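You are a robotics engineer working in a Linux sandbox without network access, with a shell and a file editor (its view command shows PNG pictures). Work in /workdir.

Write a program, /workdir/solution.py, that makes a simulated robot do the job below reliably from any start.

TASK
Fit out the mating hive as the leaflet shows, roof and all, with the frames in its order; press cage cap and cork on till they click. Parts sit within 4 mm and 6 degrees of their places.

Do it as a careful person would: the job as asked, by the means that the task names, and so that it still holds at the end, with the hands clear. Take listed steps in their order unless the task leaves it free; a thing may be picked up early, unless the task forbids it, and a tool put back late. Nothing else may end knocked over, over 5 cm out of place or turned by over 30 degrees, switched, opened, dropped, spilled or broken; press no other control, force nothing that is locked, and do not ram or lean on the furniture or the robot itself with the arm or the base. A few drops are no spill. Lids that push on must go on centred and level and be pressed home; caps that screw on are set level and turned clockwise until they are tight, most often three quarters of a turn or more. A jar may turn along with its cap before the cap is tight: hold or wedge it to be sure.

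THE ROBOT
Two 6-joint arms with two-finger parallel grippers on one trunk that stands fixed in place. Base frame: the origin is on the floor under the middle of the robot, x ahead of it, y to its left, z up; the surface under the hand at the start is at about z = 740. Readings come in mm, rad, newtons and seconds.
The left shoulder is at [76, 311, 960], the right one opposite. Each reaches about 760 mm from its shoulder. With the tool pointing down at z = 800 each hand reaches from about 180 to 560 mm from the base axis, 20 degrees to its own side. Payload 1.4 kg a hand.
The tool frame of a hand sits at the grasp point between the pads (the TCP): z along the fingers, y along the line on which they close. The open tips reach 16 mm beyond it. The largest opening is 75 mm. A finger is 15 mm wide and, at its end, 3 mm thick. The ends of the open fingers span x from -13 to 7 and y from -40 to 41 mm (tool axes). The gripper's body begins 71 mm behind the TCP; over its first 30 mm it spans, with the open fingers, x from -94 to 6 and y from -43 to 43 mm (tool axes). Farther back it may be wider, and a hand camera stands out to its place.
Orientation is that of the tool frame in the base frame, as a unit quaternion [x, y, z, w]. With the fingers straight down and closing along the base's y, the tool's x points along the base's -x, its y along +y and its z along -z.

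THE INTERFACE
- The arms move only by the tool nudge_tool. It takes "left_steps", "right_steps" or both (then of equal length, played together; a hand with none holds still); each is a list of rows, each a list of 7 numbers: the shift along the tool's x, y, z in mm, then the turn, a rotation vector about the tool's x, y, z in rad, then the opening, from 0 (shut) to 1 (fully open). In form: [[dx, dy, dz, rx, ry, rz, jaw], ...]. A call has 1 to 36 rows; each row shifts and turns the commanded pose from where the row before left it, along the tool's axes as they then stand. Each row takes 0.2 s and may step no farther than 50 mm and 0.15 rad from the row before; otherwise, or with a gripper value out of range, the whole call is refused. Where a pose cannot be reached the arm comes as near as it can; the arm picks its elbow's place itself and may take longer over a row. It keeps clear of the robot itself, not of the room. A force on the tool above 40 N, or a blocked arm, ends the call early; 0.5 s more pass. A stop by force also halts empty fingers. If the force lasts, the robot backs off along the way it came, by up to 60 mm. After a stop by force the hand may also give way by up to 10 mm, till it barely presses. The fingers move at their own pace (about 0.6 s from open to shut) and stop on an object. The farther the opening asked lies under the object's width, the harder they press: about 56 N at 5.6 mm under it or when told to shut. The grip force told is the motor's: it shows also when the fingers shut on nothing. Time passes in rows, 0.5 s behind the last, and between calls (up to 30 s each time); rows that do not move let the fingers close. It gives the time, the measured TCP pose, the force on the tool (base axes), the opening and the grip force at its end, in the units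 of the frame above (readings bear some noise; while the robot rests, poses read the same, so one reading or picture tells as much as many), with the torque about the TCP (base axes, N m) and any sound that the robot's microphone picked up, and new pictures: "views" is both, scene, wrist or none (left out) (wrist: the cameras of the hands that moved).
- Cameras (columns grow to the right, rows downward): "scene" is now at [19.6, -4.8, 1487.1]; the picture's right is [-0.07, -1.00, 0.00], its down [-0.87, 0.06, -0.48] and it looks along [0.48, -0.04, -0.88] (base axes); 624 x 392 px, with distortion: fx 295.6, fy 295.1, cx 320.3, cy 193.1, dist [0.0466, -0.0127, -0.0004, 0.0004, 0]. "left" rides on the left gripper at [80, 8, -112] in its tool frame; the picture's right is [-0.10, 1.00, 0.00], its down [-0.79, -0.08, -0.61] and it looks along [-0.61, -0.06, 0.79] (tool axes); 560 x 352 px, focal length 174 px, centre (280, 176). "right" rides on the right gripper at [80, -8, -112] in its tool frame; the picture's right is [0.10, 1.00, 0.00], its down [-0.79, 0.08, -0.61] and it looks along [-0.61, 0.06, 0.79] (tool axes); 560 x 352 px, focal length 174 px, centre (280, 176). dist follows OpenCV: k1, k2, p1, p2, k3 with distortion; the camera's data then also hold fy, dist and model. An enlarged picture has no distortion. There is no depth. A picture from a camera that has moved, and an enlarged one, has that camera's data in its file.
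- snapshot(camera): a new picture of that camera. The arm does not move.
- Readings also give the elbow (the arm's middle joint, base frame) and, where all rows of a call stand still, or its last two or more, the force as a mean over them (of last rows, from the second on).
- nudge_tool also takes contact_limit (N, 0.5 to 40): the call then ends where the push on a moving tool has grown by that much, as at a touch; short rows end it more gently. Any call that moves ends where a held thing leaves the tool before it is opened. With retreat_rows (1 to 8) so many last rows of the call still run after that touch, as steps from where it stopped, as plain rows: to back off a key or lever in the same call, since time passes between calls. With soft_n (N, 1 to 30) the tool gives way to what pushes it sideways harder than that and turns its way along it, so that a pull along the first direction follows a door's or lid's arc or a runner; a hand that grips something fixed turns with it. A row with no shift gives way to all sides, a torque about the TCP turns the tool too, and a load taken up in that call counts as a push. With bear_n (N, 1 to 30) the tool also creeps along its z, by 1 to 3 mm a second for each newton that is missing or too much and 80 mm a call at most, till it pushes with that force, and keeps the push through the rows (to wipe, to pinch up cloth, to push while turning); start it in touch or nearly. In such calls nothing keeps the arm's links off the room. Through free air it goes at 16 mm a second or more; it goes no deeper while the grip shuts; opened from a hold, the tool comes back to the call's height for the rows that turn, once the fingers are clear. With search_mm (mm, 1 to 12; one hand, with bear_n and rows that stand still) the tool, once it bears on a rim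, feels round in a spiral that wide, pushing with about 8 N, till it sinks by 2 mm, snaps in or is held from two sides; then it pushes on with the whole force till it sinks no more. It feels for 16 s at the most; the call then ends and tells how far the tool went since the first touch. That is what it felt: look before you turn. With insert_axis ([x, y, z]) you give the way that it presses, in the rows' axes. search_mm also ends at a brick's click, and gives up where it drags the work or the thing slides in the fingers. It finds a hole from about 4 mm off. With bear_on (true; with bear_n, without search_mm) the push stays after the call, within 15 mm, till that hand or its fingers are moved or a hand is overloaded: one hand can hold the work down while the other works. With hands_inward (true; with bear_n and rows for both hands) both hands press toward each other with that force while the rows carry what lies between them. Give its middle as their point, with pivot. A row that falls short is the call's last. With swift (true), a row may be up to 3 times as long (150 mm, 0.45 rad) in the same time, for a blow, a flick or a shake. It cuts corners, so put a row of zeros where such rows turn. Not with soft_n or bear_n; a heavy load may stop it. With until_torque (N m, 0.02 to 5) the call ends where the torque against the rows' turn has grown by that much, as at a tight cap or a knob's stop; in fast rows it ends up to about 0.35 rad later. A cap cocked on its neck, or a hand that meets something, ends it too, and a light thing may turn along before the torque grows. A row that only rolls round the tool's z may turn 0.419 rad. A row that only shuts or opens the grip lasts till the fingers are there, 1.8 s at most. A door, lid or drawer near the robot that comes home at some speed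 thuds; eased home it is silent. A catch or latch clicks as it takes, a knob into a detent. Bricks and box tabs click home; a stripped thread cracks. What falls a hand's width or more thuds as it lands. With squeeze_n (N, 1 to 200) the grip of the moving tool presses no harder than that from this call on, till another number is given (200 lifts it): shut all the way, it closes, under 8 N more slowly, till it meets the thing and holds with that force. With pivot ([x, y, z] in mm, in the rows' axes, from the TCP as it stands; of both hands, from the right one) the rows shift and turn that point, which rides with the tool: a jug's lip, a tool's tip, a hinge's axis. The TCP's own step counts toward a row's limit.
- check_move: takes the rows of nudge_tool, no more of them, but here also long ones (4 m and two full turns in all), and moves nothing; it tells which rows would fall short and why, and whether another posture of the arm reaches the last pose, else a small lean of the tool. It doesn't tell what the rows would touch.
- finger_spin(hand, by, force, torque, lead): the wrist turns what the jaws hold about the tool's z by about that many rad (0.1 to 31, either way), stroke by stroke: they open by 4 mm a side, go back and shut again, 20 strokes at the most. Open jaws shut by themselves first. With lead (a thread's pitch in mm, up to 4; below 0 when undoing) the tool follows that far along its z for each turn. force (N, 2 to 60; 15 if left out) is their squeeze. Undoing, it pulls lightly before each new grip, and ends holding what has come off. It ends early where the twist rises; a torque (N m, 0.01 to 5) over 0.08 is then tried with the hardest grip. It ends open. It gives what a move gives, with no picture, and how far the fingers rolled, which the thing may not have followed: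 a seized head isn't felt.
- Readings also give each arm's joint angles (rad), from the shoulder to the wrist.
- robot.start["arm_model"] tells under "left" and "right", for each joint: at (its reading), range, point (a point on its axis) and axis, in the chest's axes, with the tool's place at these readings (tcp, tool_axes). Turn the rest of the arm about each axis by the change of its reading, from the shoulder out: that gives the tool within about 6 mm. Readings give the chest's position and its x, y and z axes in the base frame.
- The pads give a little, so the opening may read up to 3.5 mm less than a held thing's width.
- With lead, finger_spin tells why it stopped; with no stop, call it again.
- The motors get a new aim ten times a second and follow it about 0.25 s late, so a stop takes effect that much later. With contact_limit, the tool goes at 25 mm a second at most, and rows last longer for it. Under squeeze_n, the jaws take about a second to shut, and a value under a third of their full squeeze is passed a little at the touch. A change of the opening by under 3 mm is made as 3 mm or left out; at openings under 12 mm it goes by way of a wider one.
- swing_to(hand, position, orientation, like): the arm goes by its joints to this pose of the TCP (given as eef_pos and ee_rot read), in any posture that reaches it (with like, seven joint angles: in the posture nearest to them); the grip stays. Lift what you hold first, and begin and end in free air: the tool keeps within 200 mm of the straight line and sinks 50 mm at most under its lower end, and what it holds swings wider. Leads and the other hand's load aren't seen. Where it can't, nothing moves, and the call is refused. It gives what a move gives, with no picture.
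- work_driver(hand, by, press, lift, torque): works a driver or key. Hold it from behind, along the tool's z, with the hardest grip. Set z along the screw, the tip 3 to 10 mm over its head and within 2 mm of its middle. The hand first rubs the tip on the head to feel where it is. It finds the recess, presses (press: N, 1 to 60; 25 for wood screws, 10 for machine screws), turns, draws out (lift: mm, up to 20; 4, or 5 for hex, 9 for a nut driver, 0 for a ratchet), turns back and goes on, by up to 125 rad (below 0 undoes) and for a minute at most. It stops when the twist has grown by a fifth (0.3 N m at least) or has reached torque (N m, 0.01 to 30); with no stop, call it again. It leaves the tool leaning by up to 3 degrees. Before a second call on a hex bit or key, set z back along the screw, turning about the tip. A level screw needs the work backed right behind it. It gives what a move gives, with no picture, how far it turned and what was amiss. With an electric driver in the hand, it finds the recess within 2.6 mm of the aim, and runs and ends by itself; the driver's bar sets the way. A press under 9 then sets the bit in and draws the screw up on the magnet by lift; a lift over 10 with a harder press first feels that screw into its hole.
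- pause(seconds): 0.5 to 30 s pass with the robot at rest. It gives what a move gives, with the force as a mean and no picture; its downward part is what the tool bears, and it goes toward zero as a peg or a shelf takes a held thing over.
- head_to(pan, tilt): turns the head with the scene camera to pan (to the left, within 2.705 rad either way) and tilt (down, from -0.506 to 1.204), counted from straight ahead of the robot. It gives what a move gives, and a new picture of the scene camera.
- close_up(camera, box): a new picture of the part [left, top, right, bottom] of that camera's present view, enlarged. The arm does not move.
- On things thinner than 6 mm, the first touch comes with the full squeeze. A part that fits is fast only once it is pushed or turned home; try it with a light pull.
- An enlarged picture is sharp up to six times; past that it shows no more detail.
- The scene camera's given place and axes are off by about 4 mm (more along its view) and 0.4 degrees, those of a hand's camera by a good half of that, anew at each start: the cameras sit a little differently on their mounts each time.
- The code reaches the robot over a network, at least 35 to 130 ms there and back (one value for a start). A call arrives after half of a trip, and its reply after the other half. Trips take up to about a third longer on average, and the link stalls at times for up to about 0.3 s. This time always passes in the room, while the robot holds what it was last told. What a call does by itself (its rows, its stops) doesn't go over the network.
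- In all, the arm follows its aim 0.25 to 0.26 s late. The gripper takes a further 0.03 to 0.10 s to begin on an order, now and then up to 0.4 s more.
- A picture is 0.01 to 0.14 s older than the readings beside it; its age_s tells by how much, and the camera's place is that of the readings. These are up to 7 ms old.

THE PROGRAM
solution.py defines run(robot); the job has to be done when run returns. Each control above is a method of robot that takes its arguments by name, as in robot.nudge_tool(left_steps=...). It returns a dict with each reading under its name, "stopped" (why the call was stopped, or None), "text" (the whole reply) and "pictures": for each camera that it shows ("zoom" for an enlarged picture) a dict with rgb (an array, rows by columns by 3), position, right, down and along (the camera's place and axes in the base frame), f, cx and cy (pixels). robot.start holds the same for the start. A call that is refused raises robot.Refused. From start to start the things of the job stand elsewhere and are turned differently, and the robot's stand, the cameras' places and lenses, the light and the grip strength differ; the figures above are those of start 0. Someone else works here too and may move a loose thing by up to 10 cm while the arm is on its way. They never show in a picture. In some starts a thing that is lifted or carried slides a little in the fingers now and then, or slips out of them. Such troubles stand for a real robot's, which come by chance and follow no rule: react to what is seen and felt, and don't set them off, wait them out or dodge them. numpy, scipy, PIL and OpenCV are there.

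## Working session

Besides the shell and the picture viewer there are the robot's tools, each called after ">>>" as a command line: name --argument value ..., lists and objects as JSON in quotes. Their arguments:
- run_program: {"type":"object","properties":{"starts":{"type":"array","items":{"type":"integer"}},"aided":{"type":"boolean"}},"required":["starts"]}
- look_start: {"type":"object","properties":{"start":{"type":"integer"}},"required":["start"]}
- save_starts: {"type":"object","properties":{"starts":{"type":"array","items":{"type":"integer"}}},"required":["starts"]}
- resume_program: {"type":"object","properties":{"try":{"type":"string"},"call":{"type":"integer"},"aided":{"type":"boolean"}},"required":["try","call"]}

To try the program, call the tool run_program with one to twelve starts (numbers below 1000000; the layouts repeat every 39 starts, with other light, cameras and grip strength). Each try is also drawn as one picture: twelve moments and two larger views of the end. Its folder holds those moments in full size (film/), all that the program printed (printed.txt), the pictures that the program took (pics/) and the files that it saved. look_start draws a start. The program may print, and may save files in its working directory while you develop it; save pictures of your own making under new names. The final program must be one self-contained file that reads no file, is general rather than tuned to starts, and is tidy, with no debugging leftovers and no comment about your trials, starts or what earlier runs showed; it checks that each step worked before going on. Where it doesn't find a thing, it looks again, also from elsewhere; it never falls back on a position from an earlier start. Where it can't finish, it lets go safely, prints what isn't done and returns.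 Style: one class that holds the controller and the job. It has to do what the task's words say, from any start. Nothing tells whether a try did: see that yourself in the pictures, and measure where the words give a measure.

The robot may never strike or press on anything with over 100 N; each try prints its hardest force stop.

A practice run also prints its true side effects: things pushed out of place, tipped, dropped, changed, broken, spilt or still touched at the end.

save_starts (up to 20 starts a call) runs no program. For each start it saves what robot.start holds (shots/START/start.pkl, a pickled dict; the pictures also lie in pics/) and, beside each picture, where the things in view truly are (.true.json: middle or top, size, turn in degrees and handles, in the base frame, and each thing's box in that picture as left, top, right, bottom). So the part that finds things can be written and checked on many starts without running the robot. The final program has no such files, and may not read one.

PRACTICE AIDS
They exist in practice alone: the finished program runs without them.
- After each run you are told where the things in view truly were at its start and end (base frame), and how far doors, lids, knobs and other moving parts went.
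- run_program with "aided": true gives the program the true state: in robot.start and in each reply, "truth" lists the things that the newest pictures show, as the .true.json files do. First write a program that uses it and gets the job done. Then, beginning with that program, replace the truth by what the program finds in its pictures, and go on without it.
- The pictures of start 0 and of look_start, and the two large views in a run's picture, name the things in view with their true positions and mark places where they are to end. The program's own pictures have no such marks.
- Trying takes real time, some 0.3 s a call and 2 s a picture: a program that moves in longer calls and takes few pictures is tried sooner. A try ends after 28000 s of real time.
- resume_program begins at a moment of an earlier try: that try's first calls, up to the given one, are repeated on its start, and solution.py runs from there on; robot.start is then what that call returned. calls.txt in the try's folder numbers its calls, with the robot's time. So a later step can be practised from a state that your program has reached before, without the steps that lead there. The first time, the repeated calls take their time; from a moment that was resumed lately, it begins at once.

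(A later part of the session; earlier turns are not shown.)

```bash
cd /workdir && cat src/60_plan.py src/62_slide.py
```

```text
# ---------------------------------------------------------------- clearances

ROBOT = body("robot", pose())


def gaps(balls, bodies, far=40.0):
    """Distance from each ball to the nearest body, up to a limit."""
    flat = np.array(balls.reshape(-1, 4).T, np.float32, order="C")
    points, radii, least = flat[:3], flat[3], np.full(flat.shape[1], far, np.float32)
    for thing in bodies:
        form, corners = thing.shape, np.float32(corners_of(thing))[..., None]
        near = np.flatnonzero(np.maximum(corners.min(0) - points, points - corners.max(0)).max(0) < least + radii)
        if len(near):
            local = np.float32(thing.at[:3, :3].T @ (points[:, near] - thing.at[:3, 3:]))
            offsets = np.abs(local[:, None] - np.float32(form.middles.T[..., None]))
            offsets[0, form.round] = np.hypot(offsets[0, form.round], offsets[1, form.round])
            offsets[1, form.round] = 0
            outside = offsets - np.float32(form.halves.T[..., None])
            distance = np.sqrt((np.maximum(outside, 0) ** 2).sum(0)) + np.minimum(outside.max(0), 0)
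            least[near] = np.minimum(least[near], distance.min(0) - radii[near])
    return least.reshape(balls.shape[:-1])


def over_table(balls):
    return (balls[..., 2] - balls[..., 3] - TABLE).min(-1)


def off_robot(balls):
    """How far the balls stay from where the robot's guard against itself begins."""
    return gaps(np.concatenate([balls[..., :3], balls[..., 3:].clip(20)], -1), [ROBOT]).min(-1)


@cache
def filling(kind):
    """Balls that fill a thing's outline."""
    form = SHAPES[kind]
    counts = np.ceil(2 * form.half / np.clip(form.half.max() / 3.5, 12, 30)).astype(int)
    cell = form.half / counts
    middles = np.array(list(product(*[np.linspace(-h, h, n) for h, n in zip(form.half - cell, counts)]))) + form.middle
    balls = np.c_[middles, np.full(len(middles), 0.8 * np.linalg.norm(cell))]
    return balls[gaps(balls, [body(kind, pose())]) < 0]


# ---------------------------------------------------------------- grasps

def all_round(middle, width, cost):
    return [(middle, np.array([np.cos(a), np.sin(a), 0]), width, cost) for a in np.arange(6) * np.pi / 6]


# Where the fingers may pinch a thing: the middle, the line of closing, the width, and how poor a hold it is.
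FRAME_PINCHES = [((0, 0, 87), X, 19, 0), ((0, 22, 87), X, 19, 1.5), ((0, 67, 89), Z, 10, 5), ((0, 54, 50), X, 19, 6)]
PINCHES = {
    "box": ([((x, 0, 120), X, 14.4, 0) for x in (-111.8, 111.8)]
            + [((x, y, 110), Y, 14.5, 1) for x in (-80, -10, 75) for y in (-72.7, 72.7)]),
    "guard": ([((0, -17, 47), X, 8, 0), ((0, -21, 52), X, 8, 0.5)]
              + [((side * x, -2, z), Y, 4, 0.5) for x, z in ((22, 46), (31, 38), (32, 48)) for side in (1, -1)]),
    "landing board": [((0, -30, 19), X, 14, 0), ((0, -30, 19), Y, 14, 0.3)],
    "foundation frame": FRAME_PINCHES, "brood frame": FRAME_PINCHES, "honey frame": FRAME_PINCHES,
    "feeder": [((0, 0, 84), X, 46, 0), ((21.25, 0, 82), X, 3.5, 0.5), ((21.25, -20, 82), X, 3.5, 1.5),
               ((21.25, 20, 82), X, 3.5, 1.5), ((0, 66, 89), Z, 10, 4)],
    "float": all_round((0, 0, 78), 11.4, 0) + all_round((0, 0, 40), 11.4, 1),
    "crown board": [((x, 0, 18), Y, 11, abs(x) / 20) for x in (-25, 0, 25)],
    "cage": ([((0, 0, 62), X, 18, 0), ((0, 13, 62), X, 18, 1), ((0, 0, 62), Y, 40, 0.5), ((0, 10, 40), X, 12, 1),
              ((0, 0, 30), Y, 34, 1)] + all_round((0, 0, 69), 11.4, 1)),
    "cap": [((0, 0, 8), X, 19, 0), ((0, 0, 6), Z, 12, 1)],
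    "cork": [((0, 0, 18), X, 35.6, 0), ((0, 0, 12), Z, 24, 1)],
    "roof": [((0, 0, 57), Y, 17, 0), ((14, 0, 57), Y, 17, 2)]}
PAD = np.array([(x, 0, z, 0) for x in np.arange(-5, 6, 2) for z in np.arange(-5, 16, 2)], float)
SPARE_OPENINGS = np.array([9, 15, 26])
BACKING = pose(np.outer([0, 14, 32, 55], -Z))
HANDS = list(SIDE)


@cache
def grasps_of(kind):
    """Tool poses in a thing's own axes that pinch it well; those that its symmetry makes alike share a row."""
    options = []
    for middle, axis, width, cost in PINCHES[kind]:
        for angle, flip, shallow in product(np.arange(30) * 12 * DEG, (1, -1), (1, 6, 10, 13)):
            along = carry(spin(axis, angle), X if axis[2] else Z)
            options.append((frame_of(middle - shallow * along, flip * axis, along), width, cost))
    tools, widths, costs = (np.array(column) for column in zip(*options))
    itself = [body(kind, pose())]
    own = gaps(carry_balls(tools[:, None] @ BACKING, hand_balls("left", widths[:, None] + 8)), itself, 4.0).min((1, 2))
    pads = PAD + np.multiply.outer(widths[:, None] / 2 - 1.2, [0, 1, 0, 0])
    area = 4 * (gaps(carry_balls(tools, pads), itself, 1.0) < 0).sum(1)
    keep = (own > 2) & (area >= 36)
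    tools = likenesses(kind) @ tools[keep, None]
    return Record(tools=tools.reshape(-1, 4, 4), alike=tools.shape[1], widths=np.repeat(widths[keep], tools.shape[1]),
                  costs=np.repeat(costs[keep] + (4 - own[keep]) / 2 + 130 / area[keep], tools.shape[1]))


def strain(room):
    """The cost of coming close to a joint's limit."""
    return np.where(room > 0.05, 2 * ((0.3 - room).clip(0) / 0.2) ** 2, np.inf)


def crowding(margin):
    """The cost of coming close to another thing."""
    return np.where(margin > 1, ((8 - margin).clip(0) / 4) ** 2, np.inf)


def rough_costs(grasps, ways):
    """For each way (poses of a thing, from its rest outward), hand and grasp: a cost that heeds only reach and table."""
    costs, heights = np.full((len(ways), 2, len(grasps.tools)), np.inf), {}
    for row, way in zip(costs, ways):
        level = way[0, 2].round(3).tobytes()
        if level not in heights:
            heights[level] = over_table(carry_balls(way[0] @ grasps.tools, hand_balls("left", grasps.widths + 9)))
        above = np.flatnonzero(heights[level] > 0.5)
        for side, hand in enumerate(HANDS):
            some = above[solve(hand, way[0] @ grasps.tools[above])[1] > 0.05]
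            tools = np.array([way[0] @ grasps.tools[some] @ BACKING[-1], *(way[[0, -1], None] @ grasps.tools[some])])
            row[side, some] = strain(solve(hand, tools)[1].min(0)) + grasps.costs[some] + 1 + tools[1, :, 2, 2]
    return costs


def exact_costs(tools, widths, way, hand, obstacles):
    """What nearness to other things adds to the cost of some grasps, and the best opening for each."""
    empty, laden = way[0] @ tools[:, None] @ BACKING, way @ tools[:, None]
    q, room = solve(hand, np.concatenate([empty, laden], 1))
    links = arm_balls(hand, q)[..., 4:, :]

    def hands(poses, spare):
        return carry_balls(poses, hand_balls(hand, widths[:, None] + spare))

    def clearance(balls):
        return gaps(balls, obstacles, 13.0).min((1, 2))

    margins = np.array([np.minimum(clearance(hands(empty, spare)), spare / 2) for spare in SPARE_OPENINGS])
    margin = np.minimum(margins.max(0), np.minimum(clearance(hands(laden, 0)), clearance(links) - 4))
    own = off_robot(np.concatenate([hands(np.concatenate([empty, laden], 1), 9), links], 2)).min(1)
    allowed = (own > 3) & (room.min(1) > 0.05) & (over_table(links).min(1) > 10)
    spare = SPARE_OPENINGS[(margins + 0.02 * SPARE_OPENINGS[:, None]).argmax(0)]
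    return np.where(allowed, crowding(margin) + (15 - own).clip(0) / 6, np.inf), widths + spare


def refine(costs, openings, merits, grasps, way, obstacles):
    """Makes the most promising rough costs (by hand and grasp) of a way exact; those then have an opening."""
    for side, hand in enumerate(HANDS):
        if not openings[side].any():
            some = np.flatnonzero(np.isfinite(costs[side]))
            balls = carry_balls(way[0] @ grasps.tools[some], hand_balls(hand, grasps.widths[some] + 9))
            costs[side, some[(gaps(balls, obstacles, 2.0).min(1) < 1) | (off_robot(balls) < 3)]] = np.inf
    merits = np.where(openings > 0, np.inf, costs + merits)
    sides, best = np.unravel_index(np.argsort(merits, axis=None)[:min(30, np.isfinite(merits).sum())], merits.shape)
    for side in set(sides):
        some = best[sides == side]
        extra, openings[side, some] = exact_costs(grasps.tools[some], grasps.widths[some], way, HANDS[side], obstacles)
        costs[side, some] += extra


def best_hold(grasps, way, obstacles, priors=0.0):
    """The hand and grasp that suit a way best, given what each costs beforehand; None if none will do."""
    costs = rough_costs(grasps, [way])[0] + priors
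    openings = np.zeros_like(costs)
    while np.isfinite(costs).any():
        side, index = np.unravel_index(costs.argmin(), costs.shape)
        if openings[side, index]:
            return Record(hand=HANDS[side], tool=grasps.tools[index], width=grasps.widths[index], leave=way, join=way,
                          openings=[openings[side, index]] * 2, cost=costs[side, index])
        refine(costs, openings, 0, grasps, way, obstacles)
    return None


def choose_moves(grasps, start, goals, stops, obstacles):
    """The best chain of moves that takes a thing from a way to one of the goals, by as few stops as will do.

    Each move tells the hand, the grasp, the ways that it leaves and joins, and the opening at both.
    """
    ways, count = [start, *goals], len(grasps.tools)
    ends = np.arange(1, len(ways))
    costs = rough_costs(grasps, ways).reshape(len(ways), -1, grasps.alike)
    openings = np.zeros_like(costs)

    def best_chain(length):
        layers = [np.array([0])] + [np.arange(ends[-1] + 1, len(ways))] * (length - 1) + [ends]
        least, reached, holding = costs.min(2), [np.zeros(1)], []
        for here, there in zip(layers, layers[1:]):
            holding.append((reached[-1][:, None] + least[here]).min(0))
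            reached.append((holding[-1] + least[there]).min(1))
        row, chain = ends[reached[-1].argmin()], []
        for layer, held, before in zip(layers[-2::-1], holding[::-1], reached[-2::-1]):
            hold = (held + least[row]).argmin()
            chain.insert(0, (layer[(before + least[layer, hold]).argmin()], row, hold))
            row = chain[0][0]
        return reached[-1].min(), chain

    def move(source, target, hold):
        options = [hold * grasps.alike + costs[row, hold].argmin() for row in (source, target)]
        first, second = (grasps.tools[option % count] for option in options)
        return Record(hand=HANDS[options[0] // count], tool=first, width=grasps.widths[options[0] % count],
                      leave=ways[source], join=ways[target] @ second @ inverse(first),
                      openings=[openings[row].ravel()[option] for row, option in zip((source, target), options)],
                      cost=costs[[source, target], hold].min(1).sum())

    for length in (1, 2, 3) if goals else ():
        if length == 2:
            more = stops() if np.isfinite(costs[0]).any() and np.isfinite(costs[1:]).any() else []
            if not more:
                break
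            ways += more
            costs = np.r_[costs, rough_costs(grasps, more).reshape(len(more), -1, grasps.alike)]
            openings = np.r_[openings, np.zeros_like(costs[-len(more):])]
        for _ in range(120):
            total, chain = best_chain(length)
            if np.isinf(total):
                break
            unsure = [(row, other) for *rows, hold in chain for row, other in (rows, rows[::-1])
                      if not openings[row, hold, costs[row, hold].argmin()]]
            if not unsure:
                return [move(*link) for link in chain]
            for row, other in unsure:
                merits = np.repeat(costs[other].min(1), grasps.alike).reshape(2, count)
                refine(costs[row].reshape(2, count), openings[row].reshape(2, count), merits, grasps, ways[row], obstacles)
    return None


def lifting_way(kind, at, obstacles):
    """Poses straight up from a thing's rest till it is clear of what stands around it."""
    heights = np.arange(30, 160, 14)
    clear = gaps(carry_balls(pose(np.outer(heights, Z)) @ at, filling(kind)), obstacles).min(1) > 5
    return pose(np.outer(np.linspace(0, heights[clear.argmax()], 4), Z)) @ at


def free_stops(kind, obstacles, kept_clear, ground):
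    """Ways to set a thing down where the table is free; ground holds the lines that bound the table."""
    spots = np.array(list(product(np.arange(230, 700, 20), np.arange(-560, 561, 20), [0])))
    yaws = np.arange(0, 2 * np.pi / len(likenesses(kind)), 30 * DEG)
    turned = spin(Z, yaws) @ rests_of(kind)[0]
    balls = carry_balls(pose(spots)[:, None] @ turned, filling(kind))
    inside = -(balls[..., :2] @ ground[:, :2].T + ground[:, 2]).max((-1, -2))
    room = np.minimum(gaps(balls, obstacles, 60.0).min(-1), gaps(balls, kept_clear, 60.0).min(-1) + 12)
    reach = np.min([np.abs(np.linalg.norm((spots - shoulder(hand))[:, :2], axis=1) - 400) for hand in HANDS], axis=0)
    merit = np.where((inside > 0) & (room > 15), room - (reach[:, None] - 80).clip(0) / 4, -np.inf)
    stops = []
    while np.isfinite(merit).any() and len(stops) < 120:
        best = merit.max(1).argmax()
        stops += [pose(np.outer([0, 12, 30], Z) + spots[best]) @ at for at in turned[np.isfinite(merit[best])]]
        merit[np.linalg.norm(spots - spots[best], axis=1) < 50] = -np.inf
    return stops


# ---------------------------------------------------------------- paths through free air

def span(hand, first, second):
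    """A measure (mm) of the way between two postures."""
    levers = np.array([480, 480, 400, 330, 300, 260])
    return np.linalg.norm((first - second) * levers, axis=-1)


def find_path(hand, start, end, clearance, dice):
    """Postures from start to end whose straight joins keep clear; clearance gives the margin of postures."""
    def clear(firsts, seconds):
        counts = (span(hand, firsts, seconds) / 18).astype(int) + 2
        join = np.repeat(np.arange(len(counts)), counts)
        shares = np.concatenate([np.linspace(0, 1, count) for count in counts])[:, None]
        postures = firsts[join] + shares * (seconds - firsts)[join]
        needed = np.minimum(*(margin + wanted / 140 * span(hand, postures, q) - 1.5 for margin, q in zip(at_ends, (start, end))))
        return np.bincount(join, clearance(postures) < needed.clip(max=wanted)) == 0

    def grow(tree):
        """Adds branches, mostly upward ones, to a list of paths."""
        stems = [tree[k] for k in dice.integers(len(tree), size=100)]
        tips = np.array([stem[-1] for stem in stems])
        tools, wander = forward(hand, tips), dice.uniform(0, 1, (100, 1)) ** 2
        turned = pose(turn=0.45 * wander * dice.normal(size=(100, 3))) @ tools
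        turned[:, :3, 3] = tools[:, :3, 3] + 80 * wander * dice.normal(size=(100, 3)) + np.outer(dice.uniform(0, 180, 100), Z)
        postures, room = solve(hand, turned)
        postures[room < 0.06] = tips[room < 0.06] + 0.15 * dice.normal(size=((room < 0.06).sum(), 6))
        good = (solve(hand, forward(hand, postures))[1] > 0.06) & clear(tips, postures)
        tree += [np.r_[stems[k], postures[[k]]] for k in np.flatnonzero(good)]

    def length(path):
        return span(hand, path[:-1], path[1:]).sum() + 40 * len(path)

    def shortened(path):
        skip = np.flatnonzero(clear(np.tile(path[0], (len(path) - 1, 1)), path[1:])).max(initial=0) + 1
        return np.r_[path[:1], shortened(path[skip:])] if skip < len(path) - 1 else path[[0, -1]]

    at_ends, outs, ins = clearance(np.array([start, end])), [start[None]], [end[None]]
    for wanted in (28, 28, 28, 28, 14, 14, 14, 7, 7, 7, 7):
        firsts, seconds = (np.array([path[-1] for path in tree]) for tree in (outs, ins))
        joins = span(hand, firsts[:, None], seconds)
        totals = np.add.outer(*([length(path) for path in tree] for tree in (outs, ins))) + joins
        some = np.r_[np.argsort(totals, axis=None)[:30], np.argsort(joins, axis=None)[:20], dice.permutation(joins.size)[:25]]
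        for batch in np.array_split(sorted(set(some), key=totals.item), len(some) // 15 + 1):
            first, second = np.unravel_index(batch, totals.shape)
            for k in np.flatnonzero(clear(firsts[first], seconds[second]))[:1]:
                return shortened(np.r_[outs[first[k]], ins[second[k]][::-1]])
        grow(outs)
        grow(ins)
    return None


# ---------------------------------------------------------------- sliding things over the table

RUBS = {"box": 6.0, "roof": 2.5}  # the force (N) that it takes
PUSHER = np.linspace((0, 0, 11, 4), (-19, 0, -23, 14), 18)  # balls that stand for the shut fingers
STRIDE = 2.5
SHOVABLE = ("guard", "landing board", "roof", "crown board")


def wrench_at(points, forces):
    return np.concatenate(np.broadcast_arrays(forces, np.cross(points, forces)), -1)


def drag_loads(kind, poses, points):
    """The wrench (base axes) that a hand must give at each of some points to slide a thing through poses."""
    feet = carry(poses, SHAPES[kind].hull)
    rubs = RUBS[kind] * unit(np.gradient(feet, axis=0)) * [1, 1, 0]
    twisting = np.cross(feet - points[:, None], rubs).mean(1) * Z
    return wrench_at(points, rubs.mean(1)) + np.c_[0 * twisting, twisting]


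def choose_stroke(kind, route, obstacles):
    """The hold that takes a thing farthest along a route; None if there is none."""
    grasps = grasps_of(kind)
    for count in np.unique(np.ceil(len(route) * np.array([0.1, 0.2, 0.3, 0.4, 0.5, 0.65, 0.8, 1])).astype(int).clip(2))[::-1]:
        way = route[:count]
        hold = best_hold(grasps, way, obstacles, rough_costs(grasps, [way[::-1]])[0])
        if hold:
            return hold
    return None


def shoved(thing, tools, directions, strides):
    """The poses that a thing takes while shut fingers move level from tool poses; NaN once they ride over or under it."""
    form, count = thing.shape, len(tools)
    at, poses, each = np.tile(thing.at, (count, 1, 1)), [], np.arange(count)
    gyration = 0.55 * np.linalg.norm(form.half[:2] if thing.at[2, 2] > 0.9 else form.half)
    for stride in range(1, strides + 1):
        balls = carry(tools, PUSHER[:, :3]) + stride * STRIDE * directions[:, None]
        local = ((balls - at[:, None, :3, 3]) @ at[:, :3, :3])[:, :, None]
        toward = (local.clip(form.middles - form.halves, form.middles + form.halves) - local).reshape(count, -1, 3)
        depths = np.repeat(PUSHER[:, 3], len(form.pieces)) - np.linalg.norm(toward, axis=-1)
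        deepest = np.nan_to_num(depths).argmax(1)
        depth, toward = depths[each, deepest].clip(0), (at[:, :3, :3] @ toward[each, deepest, :, None])[..., 0]
        normal, middle = unit(toward), carry(at, form.middle)
        level = np.hypot(normal[:, 0], normal[:, 1])
        lever = np.cross(Z, balls[each, deepest // len(form.pieces)] + toward - middle) / gyration
        sticking = directions - lever * ((lever * directions).sum(1) / (1 + (lever ** 2).sum(1)))[:, None]
        facing, wanted = (np.arctan2(v[:, 1], v[:, 0]) for v in (normal, sticking))
        angle = facing + wrap(wanted - facing).clip(-0.4, 0.4)
        force = np.c_[np.cos(angle), np.sin(angle), 0 * angle]
        twist = (lever * force).sum(1)
        amount = depth / ((force + lever * twist[:, None]) * normal).sum(1).clip(0.2)
        amount[(depth > 0) & ((level < 0.4) | (normal[:, 2] > 0.25))] = np.nan
        at = pose(middle + amount[:, None] * force, np.outer(np.nan_to_num(amount * twist / gyration), Z)) @ pose(-middle) @ at
        poses.append(at)
    return np.array(poses)


def choose_shove(thing, grasps, useful, obstacles, dice):
    """A level stroke of the shut fingers that brings a thing nearer to where one of the useful grasps can take it.

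    useful tells for each hand which grasps those are. Gives None if no stroke helps.
    """
    side = min((side for side in (0, 1) if useful[side].any()),
               key=lambda side: np.linalg.norm(middle_of(thing) - shoulder(HANDS[side])))
    hand, corners, count = HANDS[side], corners_of(thing), 30000
    some = dice.permutation(np.flatnonzero(useful[side]))[:40]
    fingers = hand_balls(hand, 0)

    def graspable(poses, heeded=()):
        tools = poses[..., None, :, :] @ grasps.tools[some]
        margin = 100 * solve(hand, tools)[1].clip(max=0.3)
        if heeded:
            balls = carry_balls(tools, hand_balls(hand, grasps.widths[some] + 9))
            margin = np.minimum(margin, np.minimum(gaps(balls, heeded).min(-1), off_robot(balls)) + 15)
        return margin.max(-1)

    tips = dice.uniform(corners.min(0) + [-20, -20, 4], corners.max(0) + [20, 20, -5], (count, 3))
    azimuths = np.arctan2(*(tips - shoulder(hand)).T[1::-1]) + dice.uniform(-0.5, 0.5, count)
    tools = (pose(tips) @ spin(Z, azimuths) @ spin(Y, np.pi - dice.uniform(0, 66 * DEG, count))
             @ spin(Z, dice.uniform(-1.8, 1.8, count)) @ pose(-14.5 * Z))
    tools = tools[(solve(hand, tools)[1] > 0.05) & (np.abs(gaps(carry_balls(tools, PUSHER), [thing]).min(1) - 9) < 3)][:4000]
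    balls = carry_balls(tools[:, None] @ BACKING, fingers)
    clear = np.minimum(gaps(balls, [*obstacles, thing], 6.0).min((1, 2)) - 2, over_table(balls[:, 0]))
    tools = np.repeat(tools[clear > 2][:400], 4, axis=0)
    if not len(tools):
        return None
    directions = carry(spin(Z, dice.uniform(0, 2 * np.pi, len(tools))), X)
    outcomes = np.array([shoved(thing, tools @ pose(error), directions, 40)[7::8]
                         for error in ((0, 0, 0), (2.5, 2.5, -4), (-2.5, -2.5, -2))])
    moved = np.abs(outcomes - thing.at).max((-1, -2)).min(0) > 0.05
    lengths, strokes = np.nonzero(moved)
    merits = graspable(outcomes[:, lengths, strokes]).mean(0) - 1.5 * lengths
    room = gaps(carry_balls(thing.at, filling(thing.kind)), obstacles).min().clip(max=5) - 1
    best, start = None, graspable(thing.at, obstacles)
    for merit, length, stroke in sorted(zip(merits, lengths, strokes), reverse=True)[:1500]:
        if merit < (best.merit if best else start + 2):
            break
        way = pose(np.outer(np.linspace(0, 8 * STRIDE * (length + 1), 6), directions[stroke])) @ tools[stroke]
        poses, balls = outcomes[:, :length + 1, stroke], carry_balls(np.r_[way, way[-1] @ BACKING], fingers)
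        if (solve(hand, way)[1].min() > 0.04 and min(gaps(balls, obstacles, 6.0).min(), off_robot(balls).min()) > 5
                and gaps(carry_balls(poses, filling(thing.kind)), obstacles).min() > room):
            merit = graspable(poses[:, -1], obstacles).mean() - 1.5 * length
            if merit > (best.merit if best else start + 2):
                best = Record(hand=hand, way=way, end=poses[0, -1], merit=merit)
    return best


# ---------------------------------------------------------------- where the box should stand

CLEARING = {"roof": 40, "crown board": 25, "guard": 12, "landing board": 8, "cage": 7, "feeder": 6, "float": 5, "cap": 4, "cork": 4}


def turned_about(thing):
    """Ways of a thing as it lies, were it turned all round at a handy place."""
    level = pose(middle_of(thing) * [-1, -1, 0]) @ thing.at
    return pose((400, 300, 0), np.outer(np.arange(12) * 30 * DEG, Z))[:, None] @ np.array([level, level])


def needs_of(things):
    """For each part still to be fitted: its way in the box's axes, the grasps that suit it, and what it costs to get them."""
    needs, fitted = [], {"box": body("box", pose())}
    for part in STEPS:
        thing, way, grasps = things.get(part.name), fitted[part.base].at @ part.way, grasps_of(part.kind)
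        if thing and not thing.base:
            farther = np.linalg.norm([middle_of(thing) - shoulder(hand) for hand in HANDS], axis=1)
            handover = np.where(farther > farther.min(), np.inf if np.linalg.norm(thing.shape.half) > 120 else 14, 0)
            pickable = np.isfinite(rough_costs(grasps, turned_about(body(part.kind, rests_of(part.kind)[0])))).any((0, 1))
            costs = np.minimum(rough_costs(grasps, [pose(upward(0, 30)) @ thing.at])[0],
                               np.where(pickable, handover[:, None] + 8 + grasps.costs, np.inf))
            costs = np.repeat(costs.reshape(2, -1, grasps.alike).min(2), grasps.alike, axis=1)
            some = np.flatnonzero(np.isfinite(costs).any(0))
            margins = gaps(carry_balls(way[0] @ grasps.tools[some], hand_balls("left", grasps.widths[some] + 9)),
                           fitted.values()).min(1)
            costs[:, some] += crowding(margins)
            some = np.random.default_rng(0).permutation(some[margins > 1])[:200]
            needs.append(Record(way=way, priors=costs[:, some], fitted=list(fitted.values()), grasps=Record(
                tools=grasps.tools[some], widths=grasps.widths[some], costs=grasps.costs[some])))
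        fitted[part.name] = body(part.kind, fitted[part.base].at @ part.seat)
    return needs


def floor_gaps(kind, poses, thing):
    """How far a thing stands from the floor that another one would cover in some poses."""
    middle, half = SHAPES[kind].middle[:2], SHAPES[kind].half[:2]
    balls = carry_balls(thing.at, filling(thing.kind))
    balls = balls[balls[:, 2] < TABLE + 150]
    outside = np.abs(carry(inverse(poses), balls[:, :3])[..., :2] - middle) - half
    return (np.linalg.norm(outside.clip(0), axis=-1) + outside.max(-1).clip(max=0) - balls[:, 3]).min(-1)


def smoothed(route):
    """A route with its corners rounded off."""
    fine = np.concatenate([route[:1]] + [between(a, b, np.array([0.5, 1])) for a, b in zip(route, route[1:])])
    return np.array([fine[0], *[between(a, b, 0.5) for a, b in zip(fine, fine[2:])], fine[-1]])


def choose_stand(things, ground):
    """A route for the box to where its parts can be fitted best, and the things in its way; None if there is none."""
    box = things["box"]
    others = [thing for thing in things.values() if thing is not box and not thing.base]
    offsets = np.stack(np.meshgrid(np.arange(-9, 5), np.arange(-6, 7), np.arange(30), indexing="ij"), -1)
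    numbers = np.arange(offsets[..., 0].size).reshape(offsets.shape[:3])
    offsets, start = offsets.reshape(-1, 3), numbers[9, 6, 0]
    poses = pose(box.at[:3, 3] + offsets * [20, 20, 0], np.outer(heading(box.at) + 12 * DEG * offsets[:, 2], Z))
    apart = np.array([floor_gaps("box", poses, thing) for thing in others])
    blocked = apart < np.minimum(apart[:, [start]] - 1, 7)
    prices = np.array([CLEARING.get(thing.kind, 1000) for thing in others])
    feet = carry(poses, box.shape.hull)
    off_table = ((feet[..., :2] @ ground[:, :2].T + ground[:, 2]).max((1, 2)) > 15) | (feet[..., 0].min(1) < 225)
    links = []
    for shift in product((-1, 0, 1), repeat=3):
        ends = np.roll(numbers, shift, (0, 1, 2)).ravel()
        lengths = 0.01 + 0.3 * np.linalg.norm(shift) + prices @ (blocked[:, ends] & ~blocked) + 1000 * off_table[ends]
        links.append(np.c_[lengths, numbers.ravel(), ends][np.abs(offsets[ends] - offsets)[:, :2].max(1) < 2])
    lengths, *pairs = np.concatenate(links).T
    totals, before = dijkstra(csr_matrix((lengths, np.array(pairs, int))), indices=start, return_predecessors=True)
    totals += 4 * (totals > 0) + prices @ np.array([floor_gaps("apron", poses, thing) < 0 for thing in others])
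    nodes, needs = np.flatnonzero((totals < 100) & (offsets.sum(1) % 2 == 0)), needs_of(things)

    def rough(need, nodes):
        return (rough_costs(need.grasps, poses[nodes, None] @ need.way) + need.priors).min((1, 2), initial=np.inf)

    for need in needs:
        totals[nodes] += rough(need, nodes)
        nodes = nodes[totals[nodes] < totals[nodes].min(initial=np.inf) + 40]
    lasting, best, least = [thing for thing in others if CLEARING.get(thing.kind, 1000) > 20], None, np.inf
    for node in sorted(nodes, key=totals.__getitem__)[:60]:
        for need in needs:
            if totals[node] < least and need.way[0, 2, 3] < 60 and need.way[0, 1, 3] < -60:
                hive = [body(thing.kind, poses[node] @ thing.at) for thing in need.fitted]
                hold = best_hold(need.grasps, poses[node] @ need.way, lasting + hive, need.priors)
                totals[node] += hold.cost - rough(need, [node])[0] if hold else np.inf
        if totals[node] < least:
            best, least = node, totals[node]
    if best is None:
        return None
    route = [best]
    while route[0] != start:
        route.insert(0, before[route[0]])
    return Record(route=poses[route], blockers=[thing for thing, hit in zip(others, blocked[:, route].any(1)) if hit], cost=least)
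```

```bash
cd /workdir && cat src/68_control.py src/70_robot.py src/72_look.py
```

```text
# ---------------------------------------------------------------- steering a soft arm
# An arm's error has 18 parts: each joint's fixed offset and passing drift, then its camera's shift and turn.

SLACK = np.array([0.25, 1.1, 0.9, 1.1, 0.8, 0.85]) * DEG  # how far friction holds each joint behind its aim
JUMP = np.array([0.1, 0.17, 0.2, 0.27, 0.13, 0.12]) * DEG  # how unevenly each joint slips
STIFFNESS = np.array([80e3, 80e3, 80e3, 10e3, 10e3, 10e3])  # N mm a rad
DRIFT = 0.25 * DEG
ERROR_SPREADS = np.r_[np.array([1.0, 1.8, 2.0, 2.2, 2.0, 2.2]) * DEG, np.full(6, DRIFT), 2, 2, 2, np.full(3, 0.3 * DEG)]
JOINT_CHOICES = np.array(list(product((0, 1), repeat=6)), float)


def joints_of(reply, hand):
    q, side = reply[hand + "_joint angles"], SIDE[hand]
    return np.array([-side * q[0], q[1], q[3], q[4], side * (q[5] - np.pi / 2), -side * q[6]])


def new_arm(hand, start):
    q = joints_of(start, hand)
    usual = solve(hand, pose((400, 150 * SIDE[hand], 820), (0, np.pi, 0)))[0]
    tip = np.c_[point_rates(hand, usual, forward(hand, usual)[:3, 3])[:3], np.zeros((3, 12))]
    return Record(hand=hand, q=q, aim=q, slack=SLACK.copy(), sag=np.zeros(6), jaw=FULL_OPENING, opening=FULL_OPENING,
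                  mount=inverse(forward(hand, q)) @ camera_pose(start["pictures"][hand]), error=np.zeros(18),
                  doubt=np.linalg.inv(np.diag(ERROR_SPREADS ** -2.0) + tip.T @ tip / 7 ** 2), table=TABLE_TONE,
                  lens=view_of(start["pictures"][hand], pose()), parked=False,
                  held=None, width=0.0, grip=None, first_grip=None, origin=None, way_out=[])


def offsets_of(arm):
    return arm.error[:6] + arm.error[6:12]


def tool_of(arm):
    return forward(arm.hand, arm.q + offsets_of(arm))


def eye_of(arm):
    return tool_of(arm) @ arm.mount @ pose(arm.error[12:15], arm.error[15:])


def note_posture(arm, q):
    """Takes new joint readings; the drift of a joint that has moved is no longer known."""
    kept = np.r_[np.ones(6), np.exp(-np.abs(q - arm.q) / 0.15), np.ones(6)]
    arm.q, arm.error = q, arm.error * kept
    arm.doubt = arm.doubt * np.outer(kept, kept) + np.diag((1 - kept ** 2) * DRIFT ** 2 + (0.015 * ERROR_SPREADS) ** 2)


def eye_play(arm):
    """The twists by which a hand's camera may be off, and the arm's error that goes with each."""
    joints = joint_twists(arm.hand, arm.q + offsets_of(arm))
    rates = np.c_[joints, joints, freedoms(eye_of(arm), np.ones(6))]
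    twists = np.linalg.cholesky(rates @ arm.doubt @ rates.T)
    return twists, np.linalg.solve(twists, rates @ arm.doubt).T


def point_rates(hand, q, point):
    """How each joint shifts a point that rides on the tool, and how it turns the tool."""
    twists = joint_twists(hand, q)
    return np.r_[twists[:3] + np.cross(twists[3:].T, point).T, twists[3:]]


def within_limits(aims):
    return np.clip(aims, np.maximum(JOINT_LOW + 0.012, [-9, -9, ELBOW_CRANK + 0.1, -9, -9, -9]), JOINT_HIGH - 0.012)


def rows_through(poses, jaw):
    """Rows for nudge_tool that lead through poses."""
    rows = []
    for start, end in zip(poses, poses[1:]):
        count = int(max(np.linalg.norm(end[:3, 3] - start[:3, 3]) / 48, np.linalg.norm(turn_of(inverse(start) @ end)) / 0.145))
        marks = between(start, end, np.linspace(0, 1, count + 2))
        steps = inverse(marks[:-1]) @ marks[1:]
        rows += np.c_[steps[:, :3, 3], turn_of(steps), np.full(count + 1, jaw / FULL_OPENING)].tolist()
    return rows


def paced(hand, path, speed):
    """A posture for each row along a path, at a speed in mm a row, easing in and out."""
    lengths = np.r_[0, np.cumsum(span(hand, path[:-1], path[1:]) + 1e-6)]
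    tools = forward(hand, path)
    travel = max(np.linalg.norm(np.diff(tools[:, :3, 3], axis=0), axis=1).sum(), 0.6 * lengths[-1])
    count = int(travel / speed) + 2
    strides = np.minimum(np.arange(count) + 0.8, np.arange(count)[::-1] + 0.5).clip(max=2.5)
    marks = np.cumsum(strides) / strides.sum() * lengths[-1]
    return np.array([np.interp(marks, lengths, angles) for angles in path.T]).T


def aims_for(arm, path):
    """Aims that run ahead of a path by as much as friction holds the joints back; and how each joint ends."""
    reached, senses = arm.q, [np.zeros(6)]
    for q in path:
        moved = np.abs(q - reached) > 0.0014
        senses.append(np.where(moved, np.sign(q - reached), senses[-1]))
        reached = np.where(moved, q, reached)
    senses = np.array(senses[1:] + senses[-1:])
    leads = np.where(senses == 0, 0.6 * (arm.aim - arm.q - arm.sag), senses * arm.slack)
    leads[0] *= 0.75
    return np.r_[[arm.q], path] + arm.sag + leads, senses[-1]


def give(hand, q, wrench):
    """How far the aim must lie beyond a posture for the tool to exert a wrench."""
    return wrench @ joint_twists(hand, q) / STIFFNESS


def no_loads(tools):
    return np.zeros((len(tools), 6))


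def clicked(heard):
    return "snap" in heard or "click" in heard


def correction(arm, goal, point, weights):
    """The weighted miss of a point on the tool, and an aim that mends it with the joints that suit best."""
    at = tool_of(arm)
    miss = weights @ np.r_[carry(goal, point) - carry(at, point), turn_of(goal @ inverse(at))]
    rates = weights @ point_rates(arm.hand, arm.q + offsets_of(arm), carry(at, point))
    chosen = rates * JOINT_CHOICES[:, None]
    turns = np.linalg.solve(np.swapaxes(chosen, 1, 2) @ chosen + 60 * np.eye(6), (miss @ chosen)[..., None])[..., 0]
    left = ((miss - turns @ rates.T) ** 2).sum(1) + 0.5 * JOINT_CHOICES @ ((rates * JUMP) ** 2).sum(0)
    turn, lead = turns[1 + left[1:].argmin()], arm.aim - arm.q - arm.sag
    sense = np.sign(turn)
    lead = np.where(sense == 0, 0.6 * lead, np.where(lead * sense > 0.6 * arm.slack, lead, 0.7 * sense * arm.slack))
    return np.linalg.norm(miss), arm.q + turn + arm.sag + lead


def miss_weights(axis, along, radius):
    """Weights for a miss: less along an axis than across it, and a turn counts by how far it moves a radius."""
    weights = np.diag([1.0, 1, 1, radius, radius, radius])
    weights[:3, :3] -= (1 - along) * np.outer(axis, axis)
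    return weights


# ---------------------------------------------------------------- the controller and the job

PARKING = {hand: pose((130, 560 * side, 1000), (0, np.pi, 0)) for hand, side in SIDE.items()}


class HiveFitter:
    """Keeps track of the arms and of the things on the table, and fits out the hive.

    A move that goes wrong raises RuntimeError; the job then frees its hands, looks again and plans anew.
    """

    def __init__(self, robot):
        self.robot = robot
        self.arms = {hand: new_arm(hand, robot.start) for hand in HANDS}
        self.head = None
        self.things = {}
        self.ground = None
        self.clicked = set()
        self.heard = ""
        self.dice = np.random.default_rng(0)

    def obstacles(self, *but):
        return [thing for thing in self.things.values() if not any(thing is other for other in but)]

    def riders(self, base):
        """A thing and all that has been fitted on it."""
        return [base] + [rider for thing in self.things.values() if thing.base == base.name for rider in self.riders(thing)]

    def shift(self, thing, at):
        change = at @ inverse(thing.at)
        for rider in self.riders(thing):
            rider.at = change @ rider.at

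    # ------------------------------------------------------------ moving

    def order(self, control, **arguments):
        """Calls one of the robot's controls and takes in the readings."""
        try:
            reply = getattr(self.robot, control)(**arguments)
        except self.robot.Refused as refusal:
            raise RuntimeError(f"{control} was refused: {refusal}") from refusal
        for hand, arm in self.arms.items():
            if hand + "_opening" in reply:
                note_posture(arm, joints_of(reply, hand))
                arm.opening = reply[hand + "_opening"]
                if arm.held:
                    arm.held.at = tool_of(arm) @ arm.grip
        self.heard += "".join(line for line in reply.get("text", "").splitlines() if line.startswith("heard"))
        return reply

    def swing(self, arm, aim):
        at = forward(arm.hand, aim)
        self.order("swing_to", hand=arm.hand, position=at[:3, 3].tolist(),
                   orientation=Rotation.from_matrix(at[:3, :3]).as_quat().tolist())
        arm.aim = aim

    def relax(self, arm):
        """Sets an arm's aim to where it is, so that it presses on nothing."""
        self.swing(arm, within_limits(arm.q + arm.sag))

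    def nudge(self, arm, aims, **options):
        aims = within_limits(aims)
        rows = rows_through(forward(arm.hand, np.r_[[arm.aim], aims]), arm.jaw)
        arm.aim, arm.parked = aims[-1], False
        for first in range(0, len(rows), 36):
            reply = self.order("nudge_tool", **{arm.hand + "_steps": rows[first:first + 36]}, **options)
            if reply["stopped"]:
                self.relax(arm)
                raise RuntimeError(f"the {arm.hand} arm was {reply['stopped']}")

    def drive(self, arm, path, speed, loads=None):
        """Leads an arm along postures. loads gives the wrenches for tool poses in touch; in free air it learns its lag."""
        start = arm.q
        path = paced(arm.hand, np.r_[[start], path - offsets_of(arm)], speed)
        aims, senses = aims_for(arm, path)
        if loads:
            path = np.r_[[start], path] + offsets_of(arm)
            aims += [give(arm.hand, q, wrench) for q, wrench in zip(path, loads(forward(arm.hand, path)))]
        self.nudge(arm, aims)
        if not loads:
            lag = (arm.aim - arm.q - arm.sag - senses * arm.slack) * (senses * (arm.q - start) > 0.03)
            arm.slack = (arm.slack + 0.1 * senses * lag).clip(0.5 * SLACK, 2 * SLACK)
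            arm.sag = arm.sag + (0.5 if arm.held else 0.1) * lag

    def glide(self, arm, poses, speed=12, loads=None):
        """Leads the tool in straight lines through poses."""
        corners = [tool_of(arm), *poses]
        line = np.concatenate([between(a, b, np.linspace(0, 1, 7)[1:]) for a, b in zip(corners, corners[1:])])
        path, room = solve(arm.hand, line)
        if room.min() < -0.04:
            raise RuntimeError(f"the {arm.hand} arm doesn't reach")
        self.drive(arm, path, speed, loads)

    def settle(self, arm, goal, point, weights, within, tries=5):
        """Corrects the arm till a point on the tool is where the goal would put it."""
        for _ in range(tries):
            miss, aim = correction(arm, goal, point, weights)
            if miss < within:
                return
            self.nudge(arm, [(arm.aim + aim) / 2, aim])

    def travel(self, arm, goal, opening=None):
        """Takes the tool through free air to a pose, the other arm out of its way."""
        if goal is not PARKING[arm.hand]:
            self.park(self.arms[OTHER[arm.hand]])
        arm.jaw = arm.jaw if opening is None else min(opening, FULL_OPENING)
        own, obstacles = hand_balls(arm.hand, max(arm.opening, arm.jaw)), self.obstacles(arm.held)
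        if arm.held:
            own = np.r_[own, carry_balls(arm.grip, filling(arm.held.kind))]

        def clearance(postures):
            balls = np.concatenate([carry_balls(forward(arm.hand, postures), own),
                                    arm_balls(arm.hand, postures)[..., 3:, :]], -2)
            sides = (780 - np.abs(balls[..., 1]) - balls[..., 3]).min(-1)
            return np.min([gaps(balls, obstacles).min(-1), over_table(balls), off_robot(balls) + 12, sides], axis=0)

        end, room = solve(arm.hand, goal)
        path = find_path(arm.hand, arm.q + offsets_of(arm), end, clearance, self.dice) if room > -0.02 else None
        if path is None:
            raise RuntimeError(f"the {arm.hand} arm finds no way")
        self.drive(arm, np.concatenate([np.linspace(a, b, 6)[1:] for a, b in zip(path, path[1:])]), 26 if arm.held else 34)

    def park(self, arm):
        if not arm.parked:
            self.travel(arm, PARKING[arm.hand])
            arm.parked = True

    def set_jaws(self, arm, opening):
        arm.jaw = min(opening, FULL_OPENING)
        self.nudge(arm, [arm.aim] * 2)

    # ------------------------------------------------------------ looking

    def blind_balls(self):
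        return np.concatenate([np.r_[carry_balls(tool_of(arm), hand_balls(hand, arm.opening)) + [0, 0, 0, 2],
                                     arm_balls(hand, arm.q + offsets_of(arm)) + [0, 0, 0, 12]]
                               for hand, arm in self.arms.items()])

    def hand_view(self, arm, focus=None):
        """A picture from a hand, enlarged around some points if they are given."""
        arm.lens.at = eye_of(arm)
        if focus is None:
            picture = self.order("snapshot", camera=arm.hand)["pictures"][arm.hand]
        else:
            picture = self.order("close_up", camera=arm.hand, box=box_around(arm.lens, focus, 1.5, 3.2))["pictures"]["zoom"]
        view = view_of(picture, eye_of(arm), self.blind_balls())
        view.table = arm.table = balance(view, arm.table)
        view.play, view.errors = eye_play(arm)
        return view

    def head_view(self, focus):
        """A picture from the head, enlarged around some points."""
        picture = self.order("close_up", camera="scene", box=box_around(self.head, focus, 2, 6))["pictures"]["zoom"]
        view = view_of(picture, self.head.at, self.blind_balls())
        view.table = balance(view, self.head.table)
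        view.play = freedoms(view.at, [1.5, 1.5, 1.5, 0.12 * DEG, 0.12 * DEG, 0.12 * DEG])
        return view

    def match(self, views, carrier=None, unsure=None, loose=None, width=1):
        """Fits the views' cameras and the things in them to each other; the first view is the carrier's.

        An unsure thing may have slid, a loose one may also be tilted or raised; width widens all that.
        What the views don't bear out stays as it was known.
        """
        def distance(thing):
            least = np.inf
            for view in views:
                pixels, depth = project(view, np.r_[corners_of(thing), [middle_of(thing)]])
                least = min(least, depth[(depth > 20) & ((pixels > 0) & (pixels < view.size)).all(1)].min(initial=np.inf) / view.f)
            return least

        held = carrier and carrier.held
        chief = [thing for thing in (held, unsure, loose) if thing]
        others = sorted((thing for thing in self.obstacles(*chief) if thing.kind != "leaflet"), key=distance)
        wanted = chief + [thing for thing in others[:8] if distance(thing) < 2.5]
        play = [([view] + [held] * bool(held and view is views[0]), view.play) for view in views]
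        for thing in wanted:
            radius = np.linalg.norm(thing.shape.half)
            if thing is held:
                play.append(([thing], width * freedoms(tool_of(carrier), [2.5, 1.2, 2.5, 1.5 * DEG, 4 * DEG, 1.5 * DEG])))
            elif thing is loose:
                play.append(([thing], width * freedoms(pose(middle_of(thing)), [2.5, 2.5, 2.5] + [min(2.5 / radius, 0.06)] * 3)))
            else:
                spread = 3 * width if thing is unsure else 0.4 if thing.base else 0.8
                play.append((self.riders(thing), on_table(thing, spread, spread / radius)[1]))
        before = [thing.at for thing in wanted]
        result = fit(views, list(self.things.values()), wanted, play)
        for thing, at in zip(wanted, before):
            if support(result, thing) < 0.2 and not thing.base:
                self.shift(thing, at)
        return result

    def best_match(self, views, trials, judge):
        """Tries ways to match views, each from what was known, till one is well borne out; keeps the best."""
        members = [*views, *self.things.values()]
        known, best = [member.at for member in members], None
        for prepare in trials:
            for member, at in zip(members, known):
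                member.at = at
            result = prepare()
            result.merit, result.poses = judge(result), [member.at for member in members]
            best = result if not best or result.merit > best.merit + 0.03 else best
            if best.merit > WELL_BORNE:
                break
        for member, at in zip(members, best.poses):
            member.at = at
        return best

    def look(self, arm, focus=None, unsure=None, loose=None, guesses=(), with_head=False):
        """Takes a picture from a hand and learns from it where the hand, its load and the things around are.

        guesses are other poses that the unsure or loose thing may have. Gives the fit.
        """
        views, chief = [self.hand_view(arm, focus)], unsure or loose
        if with_head:
            views.append(self.head_view(np.concatenate([corners_of(thing) for thing in (arm.held, chief) if thing])))

        def trial(width, at=None):
            if at is not None:
                self.shift(chief, at)
            if arm.held:
                arm.held.at = tool_of(arm) @ arm.first_grip
            return self.match(views, arm, unsure, loose, width)

        def judge(result):
            return np.mean([support(result, thing) for thing in (arm.held, chief) if thing] or [support(result)])

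        trials = [partial(trial, 1), *[partial(trial, 1, at) for at in guesses], partial(trial, 3)]
        result = self.best_match(views, trials, judge)
        if support(result) > 0.2:
            errors = views[0].errors
            arm.error = arm.error + errors @ result.amounts[:6]
            arm.doubt = arm.doubt - 0.9 * errors @ (np.eye(6) - result.covariance[:6, :6]) @ errors.T
        if arm.held:
            if support(result, arm.held) > 0.25:
                arm.grip = inverse(tool_of(arm)) @ arm.held.at
            if mismatch(arm.held.kind, arm.grip, arm.first_grip) > 8:
                arm.first_grip = arm.grip
            arm.held.at = tool_of(arm) @ arm.grip
        result.views = views
        return result

    def sight(self, arm, thing, **options):
        """Looks at a thing that the hand is about to work on; it may have been moved meanwhile."""
        before = thing.at
        result = self.look(arm, unsure=thing, **options)
        if support(result, thing) < WELL_BORNE and not thing.base:
            self.refind(thing, result.views, 125)
        if mismatch(thing.kind, thing.at, before) > 22:
            raise RuntimeError(f"the {thing.name} isn't where it was")

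    def refind(self, thing, views, reach):
        """Searches views for a thing that has slid from its known place; gives how well its pose is then borne out."""
        others, centre = self.obstacles(*self.riders(thing)), pose(middle_of(thing) * [1, 1, 0])
        rest = spin(Z, -heading(thing.at)) @ inverse(centre) @ thing.at
        known = credit(proof(views, others + [thing], thing))
        found = search(views, others, thing.kind, [rest], centre[:2, 3], (reach, reach))
        if found and credit(found.proof) > max(known + 0.08, 0.3):
            turns = found.at @ likenesses(thing.kind)
            self.shift(thing, turns[np.linalg.norm(turn_of(turns @ inverse(thing.at)), axis=1).argmin()])
            return credit(found.proof)
        return known
```

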